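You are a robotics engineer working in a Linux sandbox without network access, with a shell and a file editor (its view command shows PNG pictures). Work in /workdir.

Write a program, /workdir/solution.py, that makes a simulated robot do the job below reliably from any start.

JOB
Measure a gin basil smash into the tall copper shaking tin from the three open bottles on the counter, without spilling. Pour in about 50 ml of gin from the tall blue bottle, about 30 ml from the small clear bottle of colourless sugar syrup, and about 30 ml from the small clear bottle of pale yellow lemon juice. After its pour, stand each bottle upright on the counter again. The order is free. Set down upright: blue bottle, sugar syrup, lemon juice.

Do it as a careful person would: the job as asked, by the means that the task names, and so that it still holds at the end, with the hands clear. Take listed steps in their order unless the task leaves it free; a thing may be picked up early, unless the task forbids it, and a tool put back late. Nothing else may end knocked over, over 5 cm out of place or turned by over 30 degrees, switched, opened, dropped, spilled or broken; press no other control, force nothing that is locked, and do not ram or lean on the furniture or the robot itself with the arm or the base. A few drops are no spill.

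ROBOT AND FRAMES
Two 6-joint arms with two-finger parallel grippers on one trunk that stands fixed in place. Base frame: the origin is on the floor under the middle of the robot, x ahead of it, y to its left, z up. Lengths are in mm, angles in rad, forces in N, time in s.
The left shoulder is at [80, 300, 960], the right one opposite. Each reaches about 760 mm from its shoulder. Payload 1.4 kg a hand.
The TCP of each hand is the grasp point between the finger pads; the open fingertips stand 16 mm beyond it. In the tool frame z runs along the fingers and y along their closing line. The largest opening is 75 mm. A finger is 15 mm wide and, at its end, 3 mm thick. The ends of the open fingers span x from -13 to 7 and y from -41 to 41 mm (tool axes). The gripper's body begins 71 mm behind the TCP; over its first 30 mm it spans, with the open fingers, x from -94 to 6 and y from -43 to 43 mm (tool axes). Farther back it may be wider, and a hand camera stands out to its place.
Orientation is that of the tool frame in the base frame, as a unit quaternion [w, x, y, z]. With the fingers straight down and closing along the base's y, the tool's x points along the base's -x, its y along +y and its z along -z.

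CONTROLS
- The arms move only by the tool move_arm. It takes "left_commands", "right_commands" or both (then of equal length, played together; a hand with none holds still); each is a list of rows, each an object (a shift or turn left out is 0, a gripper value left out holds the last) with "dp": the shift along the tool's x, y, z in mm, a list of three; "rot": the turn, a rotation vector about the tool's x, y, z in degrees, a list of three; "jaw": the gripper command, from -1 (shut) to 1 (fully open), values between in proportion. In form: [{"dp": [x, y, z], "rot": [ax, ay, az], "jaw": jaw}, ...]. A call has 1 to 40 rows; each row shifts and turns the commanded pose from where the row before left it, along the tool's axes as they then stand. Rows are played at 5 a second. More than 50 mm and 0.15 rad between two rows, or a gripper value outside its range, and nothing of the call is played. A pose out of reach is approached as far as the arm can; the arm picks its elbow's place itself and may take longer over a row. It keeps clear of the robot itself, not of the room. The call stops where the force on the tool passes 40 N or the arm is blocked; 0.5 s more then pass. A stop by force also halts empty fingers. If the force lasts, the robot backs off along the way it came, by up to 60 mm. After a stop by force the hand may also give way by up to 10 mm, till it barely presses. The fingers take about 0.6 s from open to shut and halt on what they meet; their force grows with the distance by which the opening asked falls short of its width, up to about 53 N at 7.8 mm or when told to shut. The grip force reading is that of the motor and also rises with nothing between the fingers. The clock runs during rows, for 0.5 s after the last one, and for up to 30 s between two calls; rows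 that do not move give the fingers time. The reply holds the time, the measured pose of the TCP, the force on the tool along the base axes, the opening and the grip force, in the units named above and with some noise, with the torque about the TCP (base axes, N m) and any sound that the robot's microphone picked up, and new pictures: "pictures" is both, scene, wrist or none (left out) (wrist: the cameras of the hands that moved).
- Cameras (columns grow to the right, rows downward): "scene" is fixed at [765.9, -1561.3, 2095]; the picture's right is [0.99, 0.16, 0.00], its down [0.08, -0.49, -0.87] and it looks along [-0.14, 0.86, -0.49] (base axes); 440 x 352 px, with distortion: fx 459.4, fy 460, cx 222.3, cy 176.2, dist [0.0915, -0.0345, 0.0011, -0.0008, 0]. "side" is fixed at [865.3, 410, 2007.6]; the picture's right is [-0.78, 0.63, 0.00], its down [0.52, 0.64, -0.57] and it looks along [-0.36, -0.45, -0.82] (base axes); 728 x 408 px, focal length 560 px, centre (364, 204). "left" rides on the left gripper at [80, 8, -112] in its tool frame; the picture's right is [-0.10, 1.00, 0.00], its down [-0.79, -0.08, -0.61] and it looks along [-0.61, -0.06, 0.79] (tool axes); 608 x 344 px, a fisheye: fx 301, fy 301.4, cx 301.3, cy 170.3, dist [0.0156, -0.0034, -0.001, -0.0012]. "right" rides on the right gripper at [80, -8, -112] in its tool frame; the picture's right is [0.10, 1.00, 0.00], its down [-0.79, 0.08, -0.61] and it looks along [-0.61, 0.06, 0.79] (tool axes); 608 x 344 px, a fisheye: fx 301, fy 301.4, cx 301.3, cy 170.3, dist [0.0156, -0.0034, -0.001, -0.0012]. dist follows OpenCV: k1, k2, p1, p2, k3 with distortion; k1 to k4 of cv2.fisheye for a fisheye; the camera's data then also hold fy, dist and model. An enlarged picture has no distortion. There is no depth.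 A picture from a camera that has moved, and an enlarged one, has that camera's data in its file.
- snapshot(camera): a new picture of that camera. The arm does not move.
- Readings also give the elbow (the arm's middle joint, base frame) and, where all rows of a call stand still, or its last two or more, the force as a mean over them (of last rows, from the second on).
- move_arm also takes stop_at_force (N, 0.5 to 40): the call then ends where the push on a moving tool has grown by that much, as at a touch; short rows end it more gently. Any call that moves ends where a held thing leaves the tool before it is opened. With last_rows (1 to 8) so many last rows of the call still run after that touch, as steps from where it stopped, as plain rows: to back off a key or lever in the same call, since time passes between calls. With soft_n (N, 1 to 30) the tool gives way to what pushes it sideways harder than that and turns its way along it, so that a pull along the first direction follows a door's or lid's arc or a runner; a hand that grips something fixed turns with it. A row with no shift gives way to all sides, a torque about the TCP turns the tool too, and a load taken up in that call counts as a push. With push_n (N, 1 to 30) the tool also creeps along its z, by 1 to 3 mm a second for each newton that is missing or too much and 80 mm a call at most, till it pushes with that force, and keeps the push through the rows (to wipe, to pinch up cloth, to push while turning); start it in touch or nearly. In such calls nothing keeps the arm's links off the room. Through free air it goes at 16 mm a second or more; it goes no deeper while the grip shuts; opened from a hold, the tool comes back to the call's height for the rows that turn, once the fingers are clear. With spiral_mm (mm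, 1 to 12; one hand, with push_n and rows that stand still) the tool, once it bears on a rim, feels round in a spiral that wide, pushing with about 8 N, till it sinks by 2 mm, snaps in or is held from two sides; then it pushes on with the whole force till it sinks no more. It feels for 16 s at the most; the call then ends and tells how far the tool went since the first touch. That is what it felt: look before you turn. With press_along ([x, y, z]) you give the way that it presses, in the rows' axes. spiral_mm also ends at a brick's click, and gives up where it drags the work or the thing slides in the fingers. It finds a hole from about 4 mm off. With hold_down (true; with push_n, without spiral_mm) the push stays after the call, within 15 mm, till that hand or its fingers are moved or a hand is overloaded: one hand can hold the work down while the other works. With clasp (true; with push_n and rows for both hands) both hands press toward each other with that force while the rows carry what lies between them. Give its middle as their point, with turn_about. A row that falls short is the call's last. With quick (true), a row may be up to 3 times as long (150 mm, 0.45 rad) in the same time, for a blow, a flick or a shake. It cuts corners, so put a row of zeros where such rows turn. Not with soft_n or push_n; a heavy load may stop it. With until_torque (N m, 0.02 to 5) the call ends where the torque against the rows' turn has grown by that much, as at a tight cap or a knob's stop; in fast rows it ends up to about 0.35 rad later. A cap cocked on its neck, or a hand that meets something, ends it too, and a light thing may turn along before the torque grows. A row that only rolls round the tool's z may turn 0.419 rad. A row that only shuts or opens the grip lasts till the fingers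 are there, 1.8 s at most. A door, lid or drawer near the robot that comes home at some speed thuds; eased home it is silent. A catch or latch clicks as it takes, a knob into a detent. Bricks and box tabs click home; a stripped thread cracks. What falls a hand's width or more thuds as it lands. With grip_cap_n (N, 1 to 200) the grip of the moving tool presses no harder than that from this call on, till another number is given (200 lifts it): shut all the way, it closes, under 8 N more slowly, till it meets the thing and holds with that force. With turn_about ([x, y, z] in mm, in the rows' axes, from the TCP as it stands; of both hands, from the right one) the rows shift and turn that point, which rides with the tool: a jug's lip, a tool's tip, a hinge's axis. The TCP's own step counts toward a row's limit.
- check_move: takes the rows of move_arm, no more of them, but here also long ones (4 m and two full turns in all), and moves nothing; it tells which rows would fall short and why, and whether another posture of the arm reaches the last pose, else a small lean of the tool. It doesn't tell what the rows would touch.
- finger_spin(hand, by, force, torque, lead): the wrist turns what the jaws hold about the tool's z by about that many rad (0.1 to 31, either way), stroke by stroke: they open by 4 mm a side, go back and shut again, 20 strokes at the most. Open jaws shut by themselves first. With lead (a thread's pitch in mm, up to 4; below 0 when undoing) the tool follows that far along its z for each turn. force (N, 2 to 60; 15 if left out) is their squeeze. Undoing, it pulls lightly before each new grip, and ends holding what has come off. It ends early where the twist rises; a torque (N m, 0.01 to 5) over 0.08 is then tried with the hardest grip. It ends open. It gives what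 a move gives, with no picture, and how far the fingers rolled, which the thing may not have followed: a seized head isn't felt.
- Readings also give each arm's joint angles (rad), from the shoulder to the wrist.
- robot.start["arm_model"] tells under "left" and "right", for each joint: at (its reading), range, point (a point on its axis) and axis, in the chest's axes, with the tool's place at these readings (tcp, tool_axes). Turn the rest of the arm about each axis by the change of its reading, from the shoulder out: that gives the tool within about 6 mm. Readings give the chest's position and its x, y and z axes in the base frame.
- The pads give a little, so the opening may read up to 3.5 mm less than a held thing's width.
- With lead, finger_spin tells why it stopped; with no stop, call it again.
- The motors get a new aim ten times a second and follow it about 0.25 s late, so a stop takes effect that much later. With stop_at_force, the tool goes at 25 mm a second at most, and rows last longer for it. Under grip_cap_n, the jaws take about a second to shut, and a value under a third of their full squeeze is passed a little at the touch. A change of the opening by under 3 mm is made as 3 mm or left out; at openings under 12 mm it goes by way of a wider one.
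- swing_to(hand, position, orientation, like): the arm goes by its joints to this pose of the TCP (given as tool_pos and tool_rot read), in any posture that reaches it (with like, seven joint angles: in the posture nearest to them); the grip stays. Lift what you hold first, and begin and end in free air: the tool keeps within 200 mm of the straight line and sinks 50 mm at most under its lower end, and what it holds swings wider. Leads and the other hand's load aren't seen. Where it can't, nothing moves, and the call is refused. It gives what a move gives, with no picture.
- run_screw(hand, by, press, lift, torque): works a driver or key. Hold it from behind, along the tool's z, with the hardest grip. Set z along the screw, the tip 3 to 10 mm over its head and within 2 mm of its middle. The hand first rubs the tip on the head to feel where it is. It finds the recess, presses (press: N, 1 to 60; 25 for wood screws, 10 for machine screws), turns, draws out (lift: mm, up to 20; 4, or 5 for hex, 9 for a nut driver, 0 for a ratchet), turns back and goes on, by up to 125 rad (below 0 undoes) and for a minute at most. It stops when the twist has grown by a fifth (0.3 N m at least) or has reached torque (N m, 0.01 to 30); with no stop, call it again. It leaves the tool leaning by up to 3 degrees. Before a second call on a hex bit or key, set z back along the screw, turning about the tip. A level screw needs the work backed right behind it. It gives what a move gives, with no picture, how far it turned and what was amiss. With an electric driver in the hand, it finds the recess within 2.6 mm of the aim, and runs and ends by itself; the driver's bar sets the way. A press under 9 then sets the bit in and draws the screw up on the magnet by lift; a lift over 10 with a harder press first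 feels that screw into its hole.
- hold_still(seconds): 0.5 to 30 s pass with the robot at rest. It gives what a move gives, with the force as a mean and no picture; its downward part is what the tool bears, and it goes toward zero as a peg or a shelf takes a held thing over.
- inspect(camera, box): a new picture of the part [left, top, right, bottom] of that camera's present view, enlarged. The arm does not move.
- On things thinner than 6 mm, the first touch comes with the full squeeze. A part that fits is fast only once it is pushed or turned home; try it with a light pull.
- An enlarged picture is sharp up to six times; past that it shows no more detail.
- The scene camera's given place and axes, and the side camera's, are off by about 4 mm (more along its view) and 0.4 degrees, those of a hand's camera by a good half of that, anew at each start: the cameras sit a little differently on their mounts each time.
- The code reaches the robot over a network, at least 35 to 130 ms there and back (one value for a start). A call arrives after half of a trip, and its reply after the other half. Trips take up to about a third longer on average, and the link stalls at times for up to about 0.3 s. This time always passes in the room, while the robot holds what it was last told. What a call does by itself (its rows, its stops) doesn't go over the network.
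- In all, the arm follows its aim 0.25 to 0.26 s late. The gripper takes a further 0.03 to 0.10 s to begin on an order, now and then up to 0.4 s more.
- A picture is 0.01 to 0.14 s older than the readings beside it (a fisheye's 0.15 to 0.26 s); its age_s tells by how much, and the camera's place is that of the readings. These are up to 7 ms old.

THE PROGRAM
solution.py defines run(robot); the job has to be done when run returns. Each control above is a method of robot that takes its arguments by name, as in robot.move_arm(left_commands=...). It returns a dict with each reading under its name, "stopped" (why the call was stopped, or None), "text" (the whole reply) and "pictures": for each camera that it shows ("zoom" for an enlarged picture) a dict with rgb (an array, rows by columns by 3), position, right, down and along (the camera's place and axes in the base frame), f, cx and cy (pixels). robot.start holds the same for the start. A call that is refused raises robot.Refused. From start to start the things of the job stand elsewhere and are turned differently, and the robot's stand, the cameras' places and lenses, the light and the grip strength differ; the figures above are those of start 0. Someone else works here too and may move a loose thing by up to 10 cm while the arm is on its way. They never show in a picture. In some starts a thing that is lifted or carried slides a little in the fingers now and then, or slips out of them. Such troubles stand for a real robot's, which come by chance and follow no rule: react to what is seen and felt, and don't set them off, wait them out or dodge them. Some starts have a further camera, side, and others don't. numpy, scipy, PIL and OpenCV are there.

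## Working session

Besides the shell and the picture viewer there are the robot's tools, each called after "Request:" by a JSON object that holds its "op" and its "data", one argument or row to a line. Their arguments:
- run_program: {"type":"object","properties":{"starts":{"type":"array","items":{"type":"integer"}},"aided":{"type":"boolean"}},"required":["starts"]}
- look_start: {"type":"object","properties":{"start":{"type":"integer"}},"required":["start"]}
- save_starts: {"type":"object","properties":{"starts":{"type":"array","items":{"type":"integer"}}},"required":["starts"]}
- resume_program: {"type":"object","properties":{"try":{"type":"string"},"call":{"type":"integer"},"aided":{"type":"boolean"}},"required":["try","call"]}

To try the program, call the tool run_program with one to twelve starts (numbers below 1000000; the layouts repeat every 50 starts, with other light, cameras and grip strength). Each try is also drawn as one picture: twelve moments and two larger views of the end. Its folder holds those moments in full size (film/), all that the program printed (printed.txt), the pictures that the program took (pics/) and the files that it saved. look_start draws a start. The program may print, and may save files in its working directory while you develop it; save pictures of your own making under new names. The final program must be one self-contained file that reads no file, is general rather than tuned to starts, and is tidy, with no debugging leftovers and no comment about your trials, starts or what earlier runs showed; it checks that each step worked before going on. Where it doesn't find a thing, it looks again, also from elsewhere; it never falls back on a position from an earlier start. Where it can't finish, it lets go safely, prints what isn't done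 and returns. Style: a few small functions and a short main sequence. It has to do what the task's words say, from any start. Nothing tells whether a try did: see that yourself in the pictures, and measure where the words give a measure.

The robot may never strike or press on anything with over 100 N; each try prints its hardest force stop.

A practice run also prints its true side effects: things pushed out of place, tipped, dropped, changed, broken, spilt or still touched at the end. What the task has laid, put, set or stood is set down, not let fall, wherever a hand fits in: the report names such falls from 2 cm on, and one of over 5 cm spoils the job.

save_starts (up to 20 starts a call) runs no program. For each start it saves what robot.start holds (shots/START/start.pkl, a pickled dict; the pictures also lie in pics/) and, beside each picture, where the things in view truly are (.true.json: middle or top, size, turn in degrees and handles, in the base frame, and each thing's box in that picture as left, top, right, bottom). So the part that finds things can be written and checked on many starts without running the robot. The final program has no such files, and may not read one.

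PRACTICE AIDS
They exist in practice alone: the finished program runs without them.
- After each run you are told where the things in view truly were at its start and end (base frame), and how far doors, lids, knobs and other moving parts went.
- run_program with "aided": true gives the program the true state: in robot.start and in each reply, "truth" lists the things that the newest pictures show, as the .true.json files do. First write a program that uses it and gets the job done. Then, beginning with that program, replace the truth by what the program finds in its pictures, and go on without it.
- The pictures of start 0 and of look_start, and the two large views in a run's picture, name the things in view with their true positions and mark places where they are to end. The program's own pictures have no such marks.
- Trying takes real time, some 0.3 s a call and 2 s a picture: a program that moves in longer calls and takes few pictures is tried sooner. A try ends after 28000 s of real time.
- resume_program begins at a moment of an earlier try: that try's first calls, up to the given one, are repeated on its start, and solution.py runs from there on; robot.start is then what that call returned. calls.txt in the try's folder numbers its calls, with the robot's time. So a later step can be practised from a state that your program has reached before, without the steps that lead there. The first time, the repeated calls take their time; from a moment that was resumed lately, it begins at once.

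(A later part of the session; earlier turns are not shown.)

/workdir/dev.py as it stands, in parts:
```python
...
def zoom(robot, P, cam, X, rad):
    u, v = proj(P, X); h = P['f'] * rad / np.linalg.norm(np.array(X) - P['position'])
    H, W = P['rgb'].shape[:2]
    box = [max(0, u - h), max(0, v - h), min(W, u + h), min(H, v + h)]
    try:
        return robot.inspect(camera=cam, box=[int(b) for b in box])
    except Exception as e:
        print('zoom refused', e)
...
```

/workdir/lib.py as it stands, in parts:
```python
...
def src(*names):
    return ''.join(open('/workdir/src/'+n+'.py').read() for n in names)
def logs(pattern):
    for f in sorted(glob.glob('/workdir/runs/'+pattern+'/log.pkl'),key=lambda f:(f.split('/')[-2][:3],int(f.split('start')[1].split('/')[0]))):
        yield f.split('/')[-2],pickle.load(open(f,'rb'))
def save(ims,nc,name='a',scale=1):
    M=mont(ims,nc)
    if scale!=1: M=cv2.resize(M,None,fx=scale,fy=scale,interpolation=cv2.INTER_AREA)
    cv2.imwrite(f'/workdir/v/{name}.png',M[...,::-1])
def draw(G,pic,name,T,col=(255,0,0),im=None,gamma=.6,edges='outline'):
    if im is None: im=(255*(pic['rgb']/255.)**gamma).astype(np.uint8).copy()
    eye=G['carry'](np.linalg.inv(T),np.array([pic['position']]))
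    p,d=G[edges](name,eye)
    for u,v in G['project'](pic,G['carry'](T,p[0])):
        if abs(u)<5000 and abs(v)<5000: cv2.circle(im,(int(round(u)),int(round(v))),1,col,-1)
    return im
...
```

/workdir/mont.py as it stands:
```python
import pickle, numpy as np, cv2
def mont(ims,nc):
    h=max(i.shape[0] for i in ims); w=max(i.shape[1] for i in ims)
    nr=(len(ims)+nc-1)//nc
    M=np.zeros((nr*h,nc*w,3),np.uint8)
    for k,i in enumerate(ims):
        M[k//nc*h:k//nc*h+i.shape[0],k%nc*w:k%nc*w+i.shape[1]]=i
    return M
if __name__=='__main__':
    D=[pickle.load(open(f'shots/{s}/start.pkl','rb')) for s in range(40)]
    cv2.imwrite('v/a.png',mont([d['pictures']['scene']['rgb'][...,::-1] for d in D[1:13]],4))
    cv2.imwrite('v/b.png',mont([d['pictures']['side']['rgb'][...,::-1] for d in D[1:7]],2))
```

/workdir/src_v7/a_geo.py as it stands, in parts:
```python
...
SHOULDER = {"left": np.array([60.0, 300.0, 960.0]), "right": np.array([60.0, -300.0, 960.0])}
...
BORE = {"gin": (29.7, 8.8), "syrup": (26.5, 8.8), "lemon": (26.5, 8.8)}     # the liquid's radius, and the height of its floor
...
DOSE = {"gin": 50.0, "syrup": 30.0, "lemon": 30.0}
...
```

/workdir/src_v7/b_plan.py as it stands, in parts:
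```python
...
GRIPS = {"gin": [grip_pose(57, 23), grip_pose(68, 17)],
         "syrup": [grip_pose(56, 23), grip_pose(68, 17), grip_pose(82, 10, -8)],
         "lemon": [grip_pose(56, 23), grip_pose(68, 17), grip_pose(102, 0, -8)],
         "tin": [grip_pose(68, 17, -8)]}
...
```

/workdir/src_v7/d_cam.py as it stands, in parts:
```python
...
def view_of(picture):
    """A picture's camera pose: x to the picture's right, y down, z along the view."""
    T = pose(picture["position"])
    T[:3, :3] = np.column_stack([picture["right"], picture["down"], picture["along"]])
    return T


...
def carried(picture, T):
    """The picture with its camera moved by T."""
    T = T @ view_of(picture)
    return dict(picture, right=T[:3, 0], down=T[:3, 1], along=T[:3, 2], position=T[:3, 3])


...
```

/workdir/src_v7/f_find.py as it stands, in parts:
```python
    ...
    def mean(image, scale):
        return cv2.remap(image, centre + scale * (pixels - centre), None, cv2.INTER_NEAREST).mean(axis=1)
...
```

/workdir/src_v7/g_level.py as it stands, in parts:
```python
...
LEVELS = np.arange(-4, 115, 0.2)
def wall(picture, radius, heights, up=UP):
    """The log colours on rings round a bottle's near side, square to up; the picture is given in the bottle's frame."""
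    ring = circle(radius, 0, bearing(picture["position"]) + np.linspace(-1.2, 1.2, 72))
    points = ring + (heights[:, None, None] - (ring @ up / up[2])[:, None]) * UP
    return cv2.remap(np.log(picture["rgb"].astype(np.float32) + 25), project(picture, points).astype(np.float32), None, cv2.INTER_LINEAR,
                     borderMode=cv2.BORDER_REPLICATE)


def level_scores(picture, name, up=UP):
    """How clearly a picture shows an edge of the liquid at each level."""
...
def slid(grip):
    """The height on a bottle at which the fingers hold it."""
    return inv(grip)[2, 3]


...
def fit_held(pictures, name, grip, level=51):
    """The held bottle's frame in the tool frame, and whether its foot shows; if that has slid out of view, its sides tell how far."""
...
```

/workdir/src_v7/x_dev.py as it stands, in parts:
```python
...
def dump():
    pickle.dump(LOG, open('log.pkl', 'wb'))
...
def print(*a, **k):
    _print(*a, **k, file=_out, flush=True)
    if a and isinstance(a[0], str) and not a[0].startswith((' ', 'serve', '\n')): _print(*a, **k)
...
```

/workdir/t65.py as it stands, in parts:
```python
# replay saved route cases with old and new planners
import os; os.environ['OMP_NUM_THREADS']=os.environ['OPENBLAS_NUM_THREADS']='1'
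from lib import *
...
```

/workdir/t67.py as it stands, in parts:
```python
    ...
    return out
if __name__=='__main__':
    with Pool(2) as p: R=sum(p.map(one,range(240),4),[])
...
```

View /workdir/runs/057_start47/film.png

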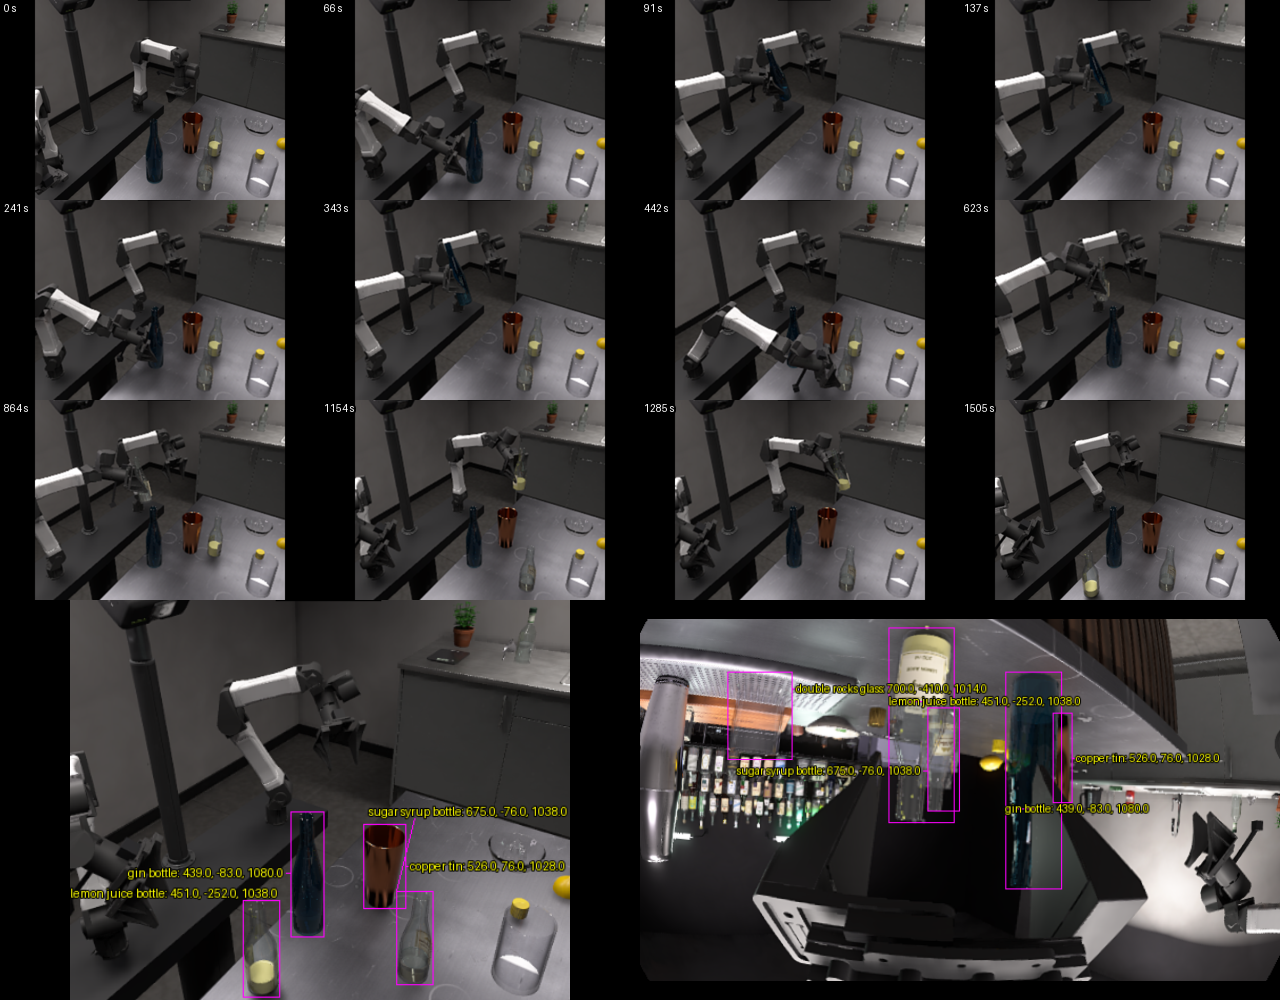

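```bash
cd /workdir; cat runs/057_start47/pics/023_zoom.json; echo; cat > t73.py <<'EOF'
from lib import *
import json,os
run=sys.argv[1]
calls=[l.split() for l in open(f'runs/{run}/calls.txt')]
insp=[c for c in calls if c[3]=='inspect']; files=sorted(glob.glob(f'runs/{run}/pics/*zoom.json'),key=lambda f:int(os.path.basename(f).split('_')[0]))
print(len(insp),len(files))
ims=[]
for c,f in zip(insp,files):
    if float(sys.argv[2])<float(c[1])<float(sys.argv[3]):
        j=json.load(open(f)); im=cv2.imread(f[:-4]+'png')[...,::-1]; print(c[:2],os.path.basename(f),np.round(j['position']),im.shape)
        im=(255*(im/255.)**.6).astype(np.uint8); s=300/max(im.shape[:2]); im=cv2.resize(im,None,fx=s,fy=s,interpolation=cv2.INTER_AREA)
        if j['position'][2]<1400: im=im[::-1,::-1].copy()
        cv2.putText(im,c[1],(3,15),0,.5,(255,255,0)); ims.append(im)
save(ims,6)
EOF
python t73.py 057_start47 880 1150
```

```text
{"position": [904.0, -752.1, 1758.7], "right": [0.8399, 0.5428, 0.0], "down": [0.2859, -0.4424, -0.85], "along": [-0.4614, 0.7139, -0.5267], "f": 551.6, "cx": 183.1, "cy": 141.9, "age_s": 0.062}
153 153
['343', '885.9'] 387_zoom.json [ 904. -752. 1759.] (351, 440, 3)
['348', '899.6'] 392_zoom.json [ 230.  -65. 1151.] (608, 608, 3)
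['351', '903.3'] 395_zoom.json [ 190.   -4. 1146.] (608, 608, 3)
['354', '912.5'] 399_zoom.json [ 230.  -65. 1150.] (608, 608, 3)
['357', '916.2'] 402_zoom.json [ 190.   -4. 1146.] (608, 608, 3)
['363', '943.8'] 408_zoom.json [ 466. -228.  965.] (608, 608, 3)
['381', '976.2'] 427_zoom.json [ 904. -752. 1759.] (351, 440, 3)
['382', '976.3'] 428_zoom.json [ 304. -864. 1759.] (408, 728, 3)
['385', '1010.9'] 432_zoom.json [301. 195. 987.] (608, 608, 3)
['389', '1016.1'] 436_zoom.json [364. 166. 958.] (608, 608, 3)
['415', '1058.4'] 462_zoom.json [ 904. -752. 1759.] (351, 440, 3)
['416', '1058.5'] 463_zoom.json [ 304. -864. 1759.] (408, 728, 3)
['419', '1093.2'] 467_zoom.json [557. 357. 985.] (608, 608, 3)
['425', '1100.5'] 473_zoom.json [587. 282. 955.] (608, 608, 3)
['432', '1109.5'] 480_zoom.json [ 577.  262. 1000.] (608, 608, 3)
['436', '1121.7'] 484_zoom.json [ 352.  280. 1147.] (608, 608, 3)
['439', '1125.4'] 487_zoom.json [ 386.  344. 1148.] (608, 608, 3)
['442', '1135.0'] 490_zoom.json [ 352.  281. 1145.] (608, 608, 3)
['445', '1138.7'] 493_zoom.json [ 385.  344. 1148.] (608, 608, 3)
['446', '1144.4'] 494_zoom.json [ 904. -752. 1759.] (351, 440, 3)
```

View /workdir/v/a.png

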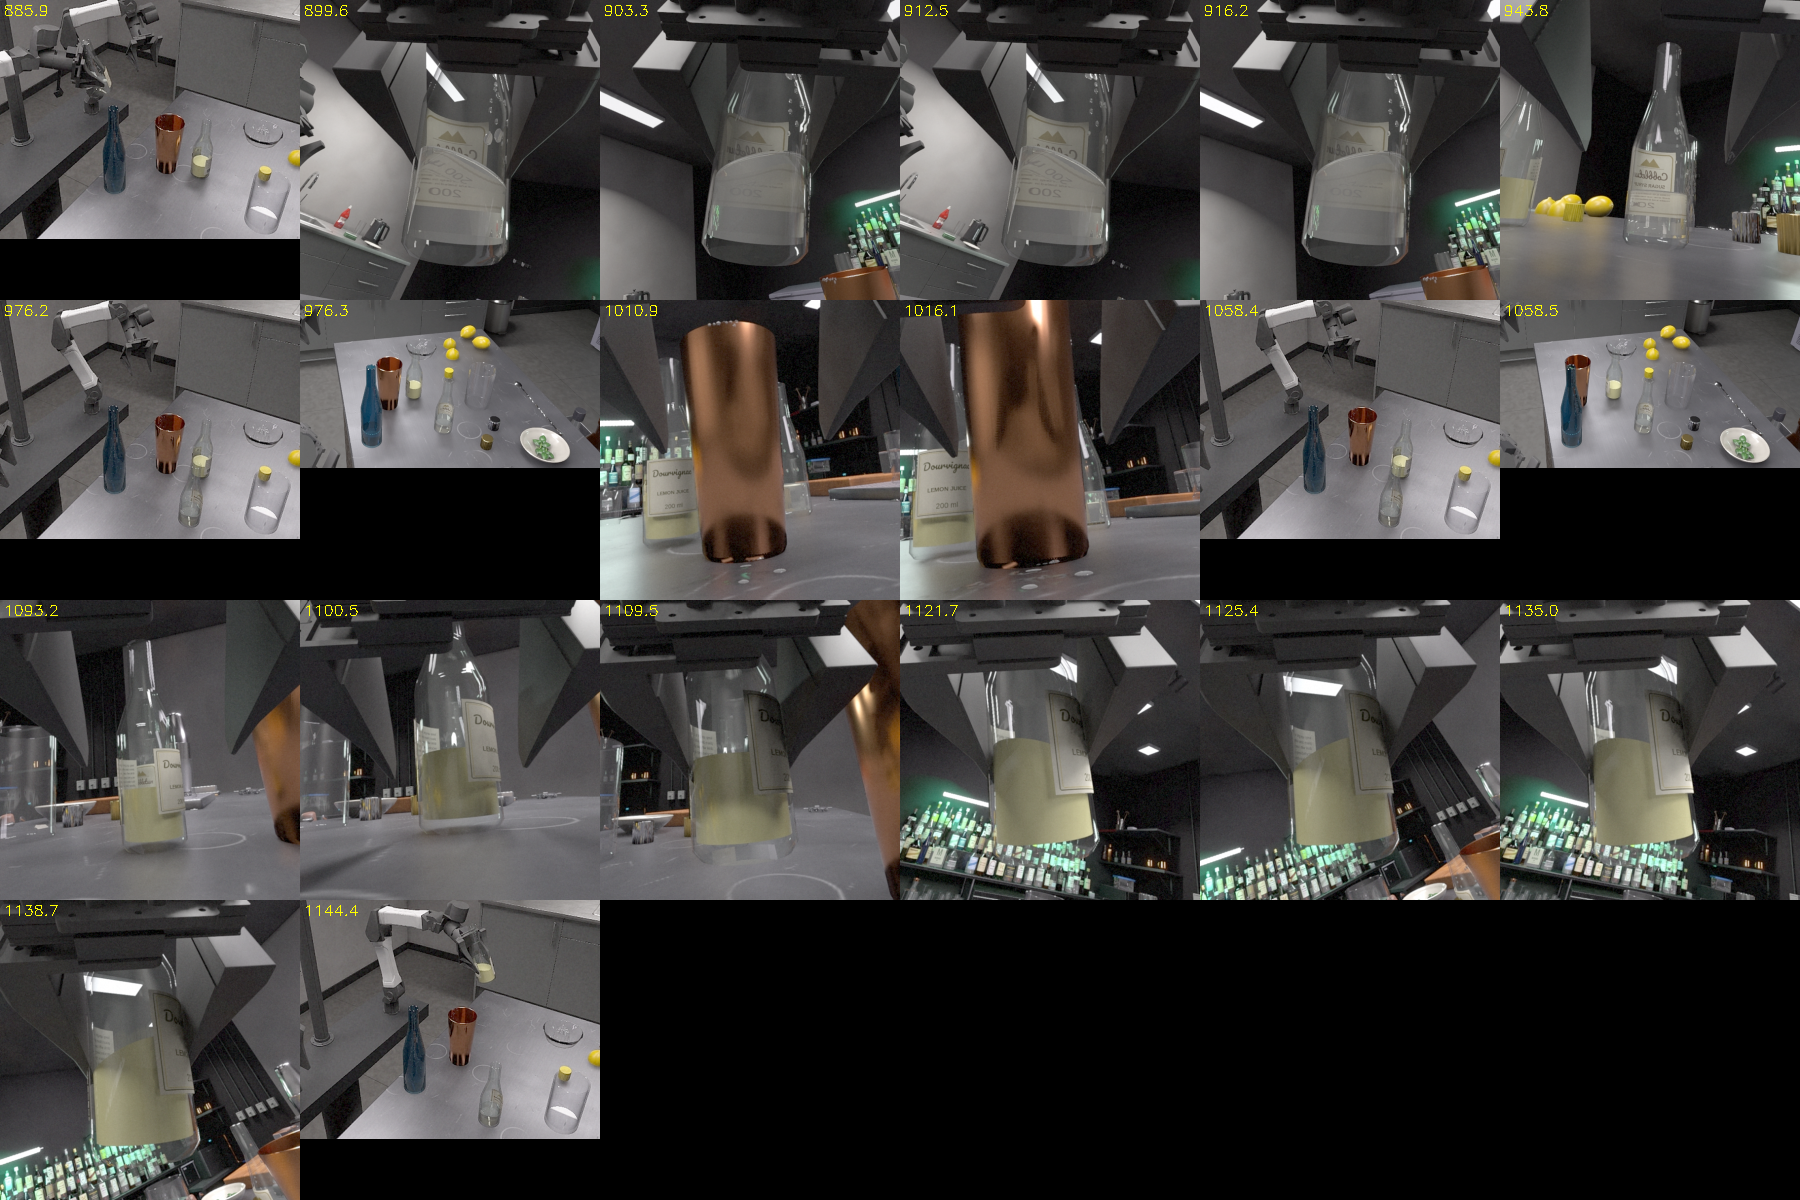

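```bash
cd /workdir; python t73.py 057_start47 1270 1510 | tail -32; tail -95 runs/057_start47/calls.txt | awk '{printf "%s:%s ", $2, $4}'
```

```text
153 153
['499', '1275.7'] 549_zoom.json [ 352.  280. 1147.] (608, 608, 3)
['502', '1279.4'] 552_zoom.json [ 386.  344. 1149.] (608, 608, 3)
['503', '1285.3'] 553_zoom.json [ 904. -752. 1759.] (351, 440, 3)
['508', '1299.2'] 559_zoom.json [ 353.  280. 1148.] (608, 608, 3)
['511', '1302.9'] 562_zoom.json [ 387.  344. 1150.] (608, 608, 3)
['514', '1312.3'] 565_zoom.json [ 353.  281. 1147.] (608, 608, 3)
['517', '1316.0'] 568_zoom.json [ 387.  344. 1150.] (608, 608, 3)
['518', '1322.4'] 569_zoom.json [ 904. -752. 1759.] (351, 440, 3)
['523', '1336.1'] 574_zoom.json [ 353.  280. 1148.] (608, 608, 3)
['526', '1339.8'] 577_zoom.json [ 387.  345. 1150.] (608, 608, 3)
['529', '1349.2'] 580_zoom.json [ 353.  280. 1147.] (608, 608, 3)
['532', '1352.9'] 583_zoom.json [ 386.  344. 1150.] (608, 608, 3)
['538', '1373.1'] 590_zoom.json [243. -83. 975.] (608, 608, 3)
['541', '1380.4'] 593_zoom.json [264. 213. 987.] (608, 608, 3)
['545', '1385.7'] 597_zoom.json [330. 187. 960.] (608, 608, 3)
['573', '1426.5'] 625_zoom.json [ 904. -752. 1759.] (351, 440, 3)
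['574', '1426.6'] 626_zoom.json [ 304. -864. 1759.] (408, 728, 3)
['577', '1457.2'] 630_zoom.json [310. 182. 988.] (608, 608, 3)
['581', '1462.4'] 634_zoom.json [375. 147. 960.] (608, 608, 3)
['607', '1505.2'] 660_zoom.json [ 904. -752. 1759.] (351, 440, 3)
['608', '1505.3'] 661_zoom.json [ 304. -864. 1759.] (408, 728, 3)
1312.3:inspect 1313.3:swing_to 1315.9:hold_still 1316.0:inspect 1322.4:inspect 1323.9:swing_to 1332.5:move_arm 1333.5:swing_to 1336.0:hold_still 1336.1:inspect 1337.2:swing_to 1339.8:hold_still 1339.8:inspect 1346.5:swing_to 1349.1:hold_still 1349.2:inspect 1350.2:swing_to 1352.8:hold_still 1352.9:inspect 1367.3:move_arm 1368.9:move_arm 1370.5:move_arm 1371.9:move_arm 1373.0:hold_still 1373.1:inspect 1379.3:move_arm 1380.3:hold_still 1380.4:inspect 1383.5:move_arm 1384.5:move_arm 1385.6:hold_still 1385.7:inspect 1389.1:move_arm 1390.1:move_arm 1391.1:move_arm 1392.0:move_arm 1393.8:move_arm 1394.6:swing_to 1395.4:swing_to 1397.4:move_arm 1399.0:move_arm 1400.4:move_arm 1403.9:move_arm 1405.9:move_arm 1408.6:move_arm 1409.7:hold_still 1409.8:snapshot 1412.4:move_arm 1413.5:hold_still 1413.6:snapshot 1415.4:move_arm 1417.2:move_arm 1419.6:move_arm 1420.7:hold_still 1420.7:snapshot 1423.4:move_arm 1424.5:hold_still 1424.6:snapshot 1426.4:move_arm 1426.5:inspect 1426.6:inspect 1456.0:move_arm 1457.1:hold_still 1457.2:inspect 1460.1:move_arm 1461.2:move_arm 1462.3:hold_still 1462.4:inspect 1465.6:move_arm 1466.6:move_arm 1468.2:move_arm 1472.8:move_arm 1473.8:move_arm 1475.2:move_arm 1476.8:move_arm 1478.2:move_arm 1481.9:move_arm 1483.7:move_arm 1486.7:move_arm 1487.8:hold_still 1487.9:snapshot 1490.5:move_arm 1491.5:hold_still 1491.6:snapshot 1493.4:move_arm 1495.2:move_arm 1498.2:move_arm 1499.3:hold_still 1499.4:snapshot 1502.1:move_arm 1503.2:hold_still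 1503.3:snapshot 1505.1:move_arm 1505.2:inspect 1505.3:inspect 
```

View /workdir/v/a.png

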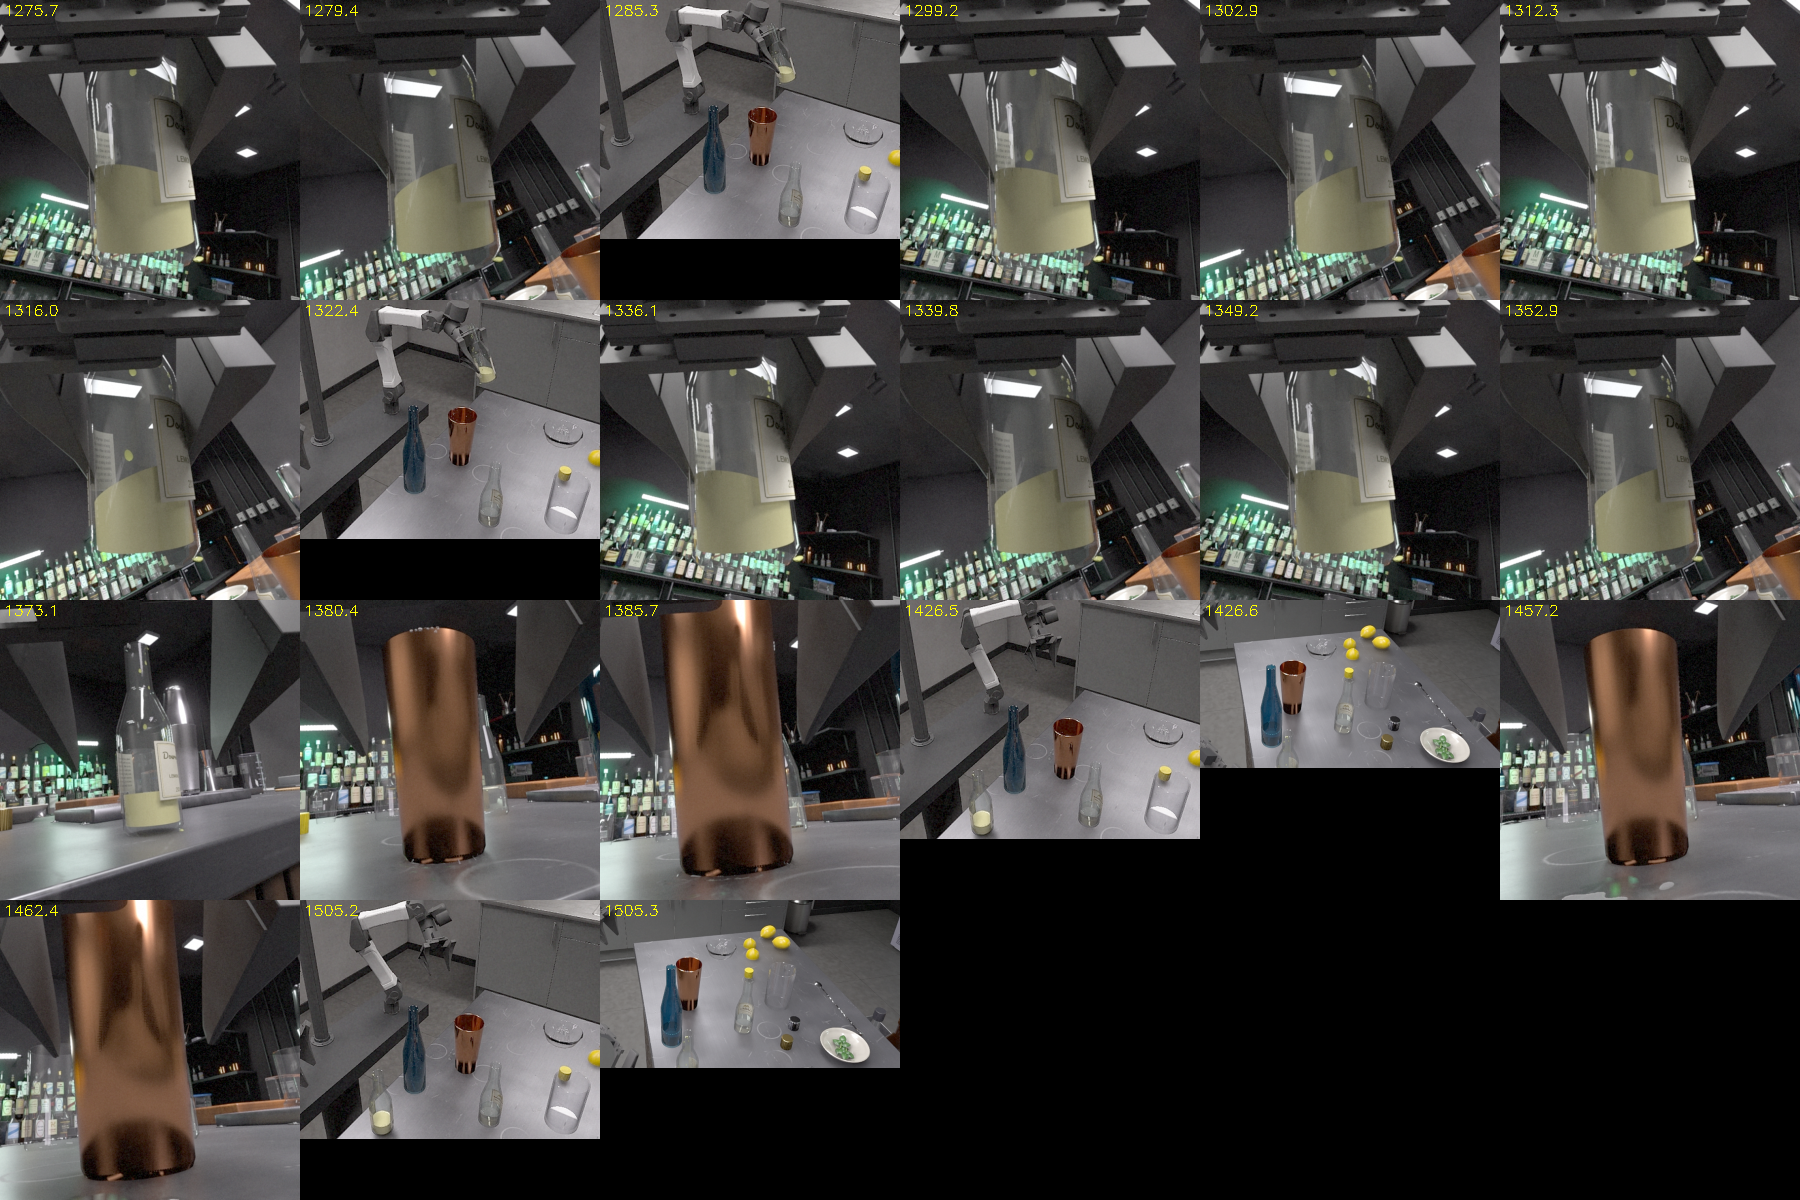

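```bash
cd /workdir; cat > t74.py <<'EOF'
import os; os.environ['OMP_NUM_THREADS']=os.environ['OPENBLAS_NUM_THREADS']='1'
from lib import *
import json
from multiprocessing import Pool
exec(''.join(l for l in src('a_geo','b_plan','d_cam','e_fit','g_level').splitlines(True) if not l.rstrip().endswith('# dev')))
TPL={}
for run,L in logs('05[56]*'):
    for e in L:
        if e['tag']=='level':
            p={k:v for k,v in e['pictures'][0].items() if k!='rgb'}; TPL.setdefault((e['side'],e['name']=='gin'),p)
for run,L in logs('053_start81'):
    for e in L:
        if e['tag']=='level':
            p={k:v for k,v in e['pictures'][0].items() if k!='rgb'}; TPL.setdefault((e['side'],e['name']=='gin'),p)
def load(f):
    j={k:np.array(v) if isinstance(v,list) else v for k,v in json.load(open(f)).items()}; j['rgb']=cv2.imread(f[:-4]+'png')[...,::-1].copy(); return j
def pairs(run):
    calls=[l.split() for l in open(f'runs/{run}/calls.txt')]
    insp=[i for i,c in enumerate(calls) if c[3]=='inspect']; files=sorted(glob.glob(f'runs/{run}/pics/*zoom.json'),key=lambda f:int(os.path.basename(f).split('_')[0]))
    g=[(i,f) for i,f in zip(insp,files) if calls[i-1][3]=='hold_still' and float(calls[i-1][1])-float(calls[i-2][1])>2.2]
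    return [(float(calls[g[k][0]][1]),g[k][1],g[k+1][1]) for k in range(0,len(g),2)]
def which(p):
    im=np.log(p['rgb'][150:300,230:380].astype(float)+10); r,g,b=np.median(im,axis=(0,1)); low=np.median(im[:50],axis=(0,1))
    low=np.median(np.log(p['rgb'][125:165,250:350].astype(float)+10),axis=(0,1))
    return 'gin' if b-r>.25 else 'lemon' if low[1]-low[2]>.25 else 'syrup'
def read(t,f1,f2,name,grip):
    P=[load(f1),load(f2)]; best=None
    # side: the one whose implied tool pose is within the joint limits and nearer to its shoulder
    side=min(SHOULDER,key=lambda s:abs(norm((P[0]['position']-SHOULDER[s])[:2])-300))
    V=view_of(TPL[side,name=='gin']); tools=[view_of(p)@inv(V) for p in P]; pics=[carried(p,inv(T)) for p,T in zip(P,tools)]; level=51
    for _ in range(2):
        grip,seen=fit_held(pics,name,grip,level)
        if not seen: return None
        views=[(carried(p,inv(grip)),T[2,:3]@grip[:3,:3]) for p,T in zip(pics,tools)]
        S=np.array([sum(level_scores(v,name,u+[0,l,0]) for v,u in views) for l in np.linspace(-.1,.1,11)])*(LEVELS>16)
        k,j=np.unravel_index(S.argmax(),S.shape); level=LEVELS[j]; lean=np.linspace(-.1,.1,11)[k]
    sc=S.max(0); return dict(t=t,level=level,ratio=sc.max()/sc[np.abs(LEVELS-level)>3].max(),views=views,lean=lean,slid=slid(grip),side=side)
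def strip(r,name,top):
    H=np.arange(top,-4,-.25); cols=[]
    for v,u in r['views']:
        a=wall(v,BORE[name][0],H,u+[0,r['lean'],0]); b=wall(v,BORE[name][0],H); a[H<18]=b[H<18]
        a=a-a.mean(); im=np.clip(128+a/max(a.std(),.05)*55,0,255).astype(np.uint8); cols.append(im)
    im=np.hstack([np.zeros((len(H),26,3),np.uint8)]+cols)
    for h in range(0,int(top),5):
        y=int((top-h)*4); im[y,18:30]=255
        if h%10==0: cv2.putText(im,str(h),(0,y+4),0,.36,(255,255,255))
    for h in (r['level'],8.8): y=int((top-h)*4); im[y,26:34]=im[y,94:102]=im[y,-8:]=(255,0,0)
    return im
def one(s):
    run=f'057_start{s}'; G={n:[] for n in DOSE}; out=[]; txt=f'{s}:'
    for t,a,b in pairs(run): G[which(load(a))].append((t,a,b))
    for n in DOSE:
        res=[]
        for seq in (G[n],G[n][::-1]):
            got=[]
            for t,a,b in seq[:10]:
                for g in GRIPS[n][:2]:
                    r=read(t,a,b,n,g)
                    if r: break
                if r and r['ratio']>1.6: got.append(r)
                if len(got)==2: break
            res.append(got)
        if not all(res): txt+=f'  {n} ??'; continue
        area=np.pi*BORE[n][0]**2/1000
        txt+=f"  {n} {[round(float(r['level']),1) for r in res[0]]}@{res[0][0]['t']:.0f}->{[round(float(r['level']),1) for r in res[1]]}@{res[1][0]['t']:.0f} = {area*(np.mean([r['level'] for r in res[0]])-np.mean([r['level'] for r in res[1]])):.1f} ml"
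        for got in res:
            im=strip(got[0],n,100); cv2.putText(im,f"{s} {n} {got[0]['level']:.1f}",(30,14),0,.45,(255,255,0),1); out.append(im)
    return txt,out
if __name__=='__main__':
    with Pool(2) as p: R=p.map(one,range(40,50),1)
    for t,_ in R: print(t)
    pickle.dump(R,open('t74.pkl','wb'))
    save(sum([r[1] for r in R[:6]],[]),12,'a'); save(sum([r[1] for r in R[6:]],[]),12,'b')
EOF
time timeout 560 python t74.py
```

```text
40:  gin [70.4, 70.6]@257->[54.4, 54.2]@431 = 44.9 ml  syrup [49.4, 49.2]@908->[37.0, 37.2]@1229 = 26.9 ml  lemon [65.0, 65.0]@575->[51.8, 52.0]@748 = 28.9 ml
41:  gin [81.2, 81.4]@89->[62.4, 62.2]@290 = 52.7 ml  syrup [53.2, 54.0]@662->[40.0, 40.0]@822 = 30.0 ml  lemon [48.0, 47.6]@366->[34.8, 34.6]@598 = 28.9 ml
42:  gin [87.2, 87.2]@88->[69.4, 69.6]@333 = 49.0 ml  syrup [60.4, 60.4]@407->[46.8, 46.8]@608 = 30.0 ml  lemon [62.6, 62.6]@676->[47.6, 47.8]@839 = 32.9 ml
43:  gin [74.8, 76.2]@88->[59.2, 59.2]@682 = 45.2 ml  syrup [64.8, 65.0]@755->[48.0, 48.0]@1482 = 37.3 ml  lemon [59.2, 59.6]@996->[52.4, 53.2]@1344 = 14.6 ml
44:  gin [82.4, 83.0]@83->[65.4, 65.6]@246 = 47.7 ml  syrup ??  lemon [49.6, 49.6]@526->[36.4, 36.2]@719 = 29.3 ml
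45:  gin [77.6, 77.2]@86->[58.8, 59.0]@253 = 51.3 ml  syrup [60.4, 60.6]@710->[46.8, 46.6]@872 = 30.4 ml  lemon [58.0, 58.0]@407->[44.6, 45.0]@647 = 29.1 ml
46:  gin [98.6, 97.4]@85->[79.8, 79.4]@463 = 51.0 ml  syrup [56.6, 56.4]@890->[47.2, 47.2]@1011 = 20.5 ml  lemon [49.2, 49.0]@664->[36.2, 36.0]@825 = 28.7 ml
47:  gin [75.2, 74.6]@101->[57.0, 57.0]@380 = 49.6 ml  syrup [61.6, 62.0]@463->[48.2, 48.4]@912 = 29.8 ml  lemon [52.8, 53.0]@1122->[38.6, 38.8]@1349 = 31.3 ml
48:  gin [92.0, 92.2]@86->[73.0, 73.4]@327 = 52.4 ml  syrup [61.2, 61.4]@395->[47.6, 47.0]@555 = 30.9 ml  lemon [53.6, 53.4]@621->[40.6, 40.8]@783 = 28.2 ml
49:  gin [74.2, 74.4]@115->[54.6, 55.0]@463 = 54.0 ml  syrup [64.4, 64.0]@1204->[49.8, 50.0]@1609 = 31.5 ml  lemon [54.4, 54.4]@632->[41.0, 40.8]@1134 = 29.8 ml
real	7m59.374s
user	14m20.649s
sys	0m30.355s
```

View /workdir/v/a.png

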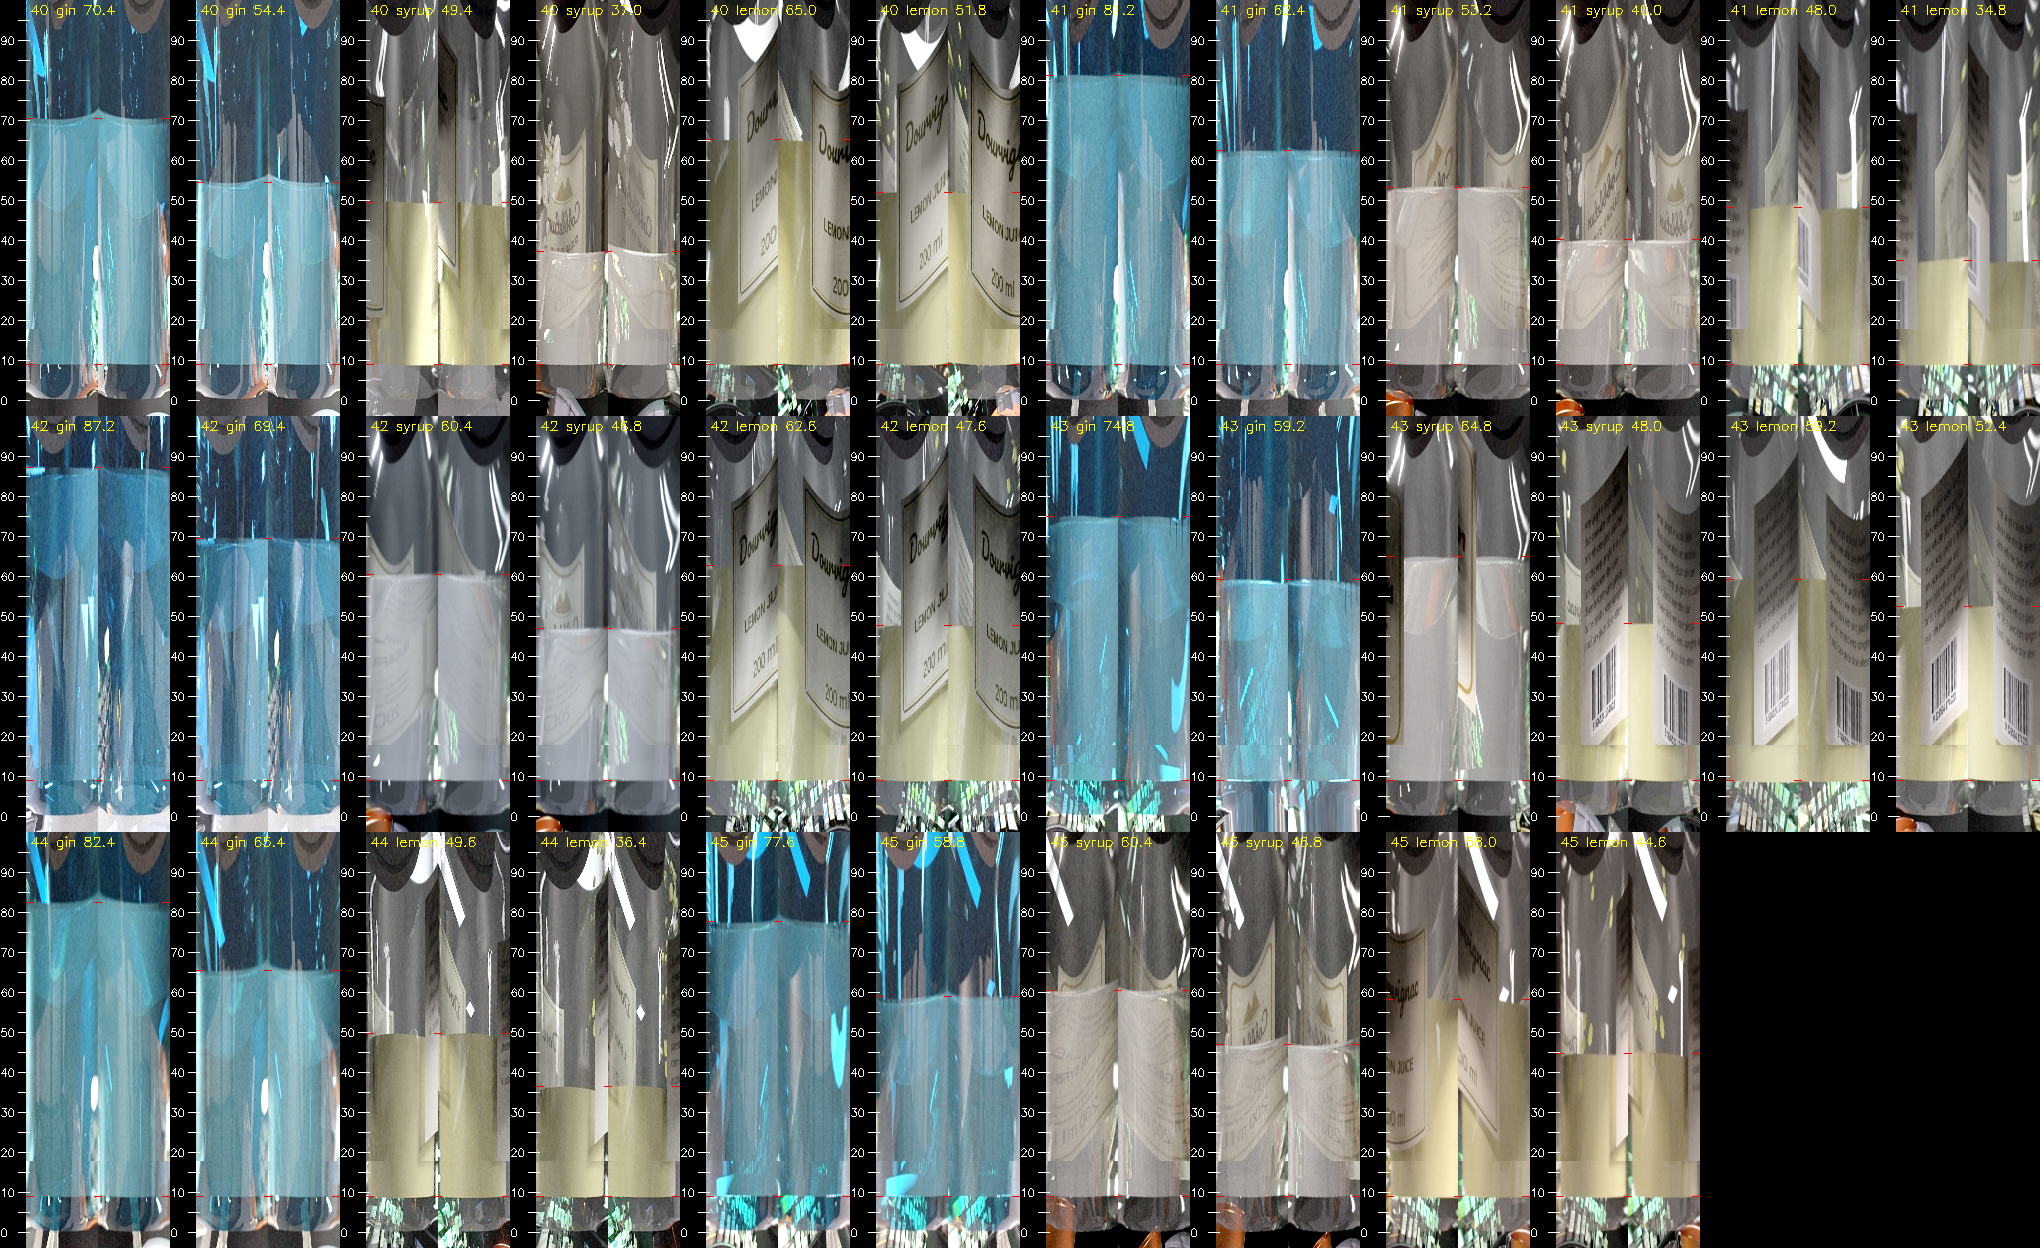

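```bash
cd /workdir; cat > t75.py <<'EOF'
from t74 import *
s=sys.argv[1]; ims=[]
for k,(t,a,b) in enumerate(pairs(f'057_start{s}')):
    p=load(a); n=which(p); im=p['rgb'][::-1,::-1][60:600,130:480]; im=(255*(im/255.)**.6).astype(np.uint8)
    im=cv2.resize(im,None,fx=.42,fy=.42,interpolation=cv2.INTER_AREA).copy(); cv2.putText(im,f'{k} {t:.0f} {n[0]}',(3,13),0,.45,(255,255,0)); ims.append(im)
save(ims,13,'c'+s)
EOF
for s in 40 43 44 46; do python t75.py $s; done
```

```text
(no output)
```

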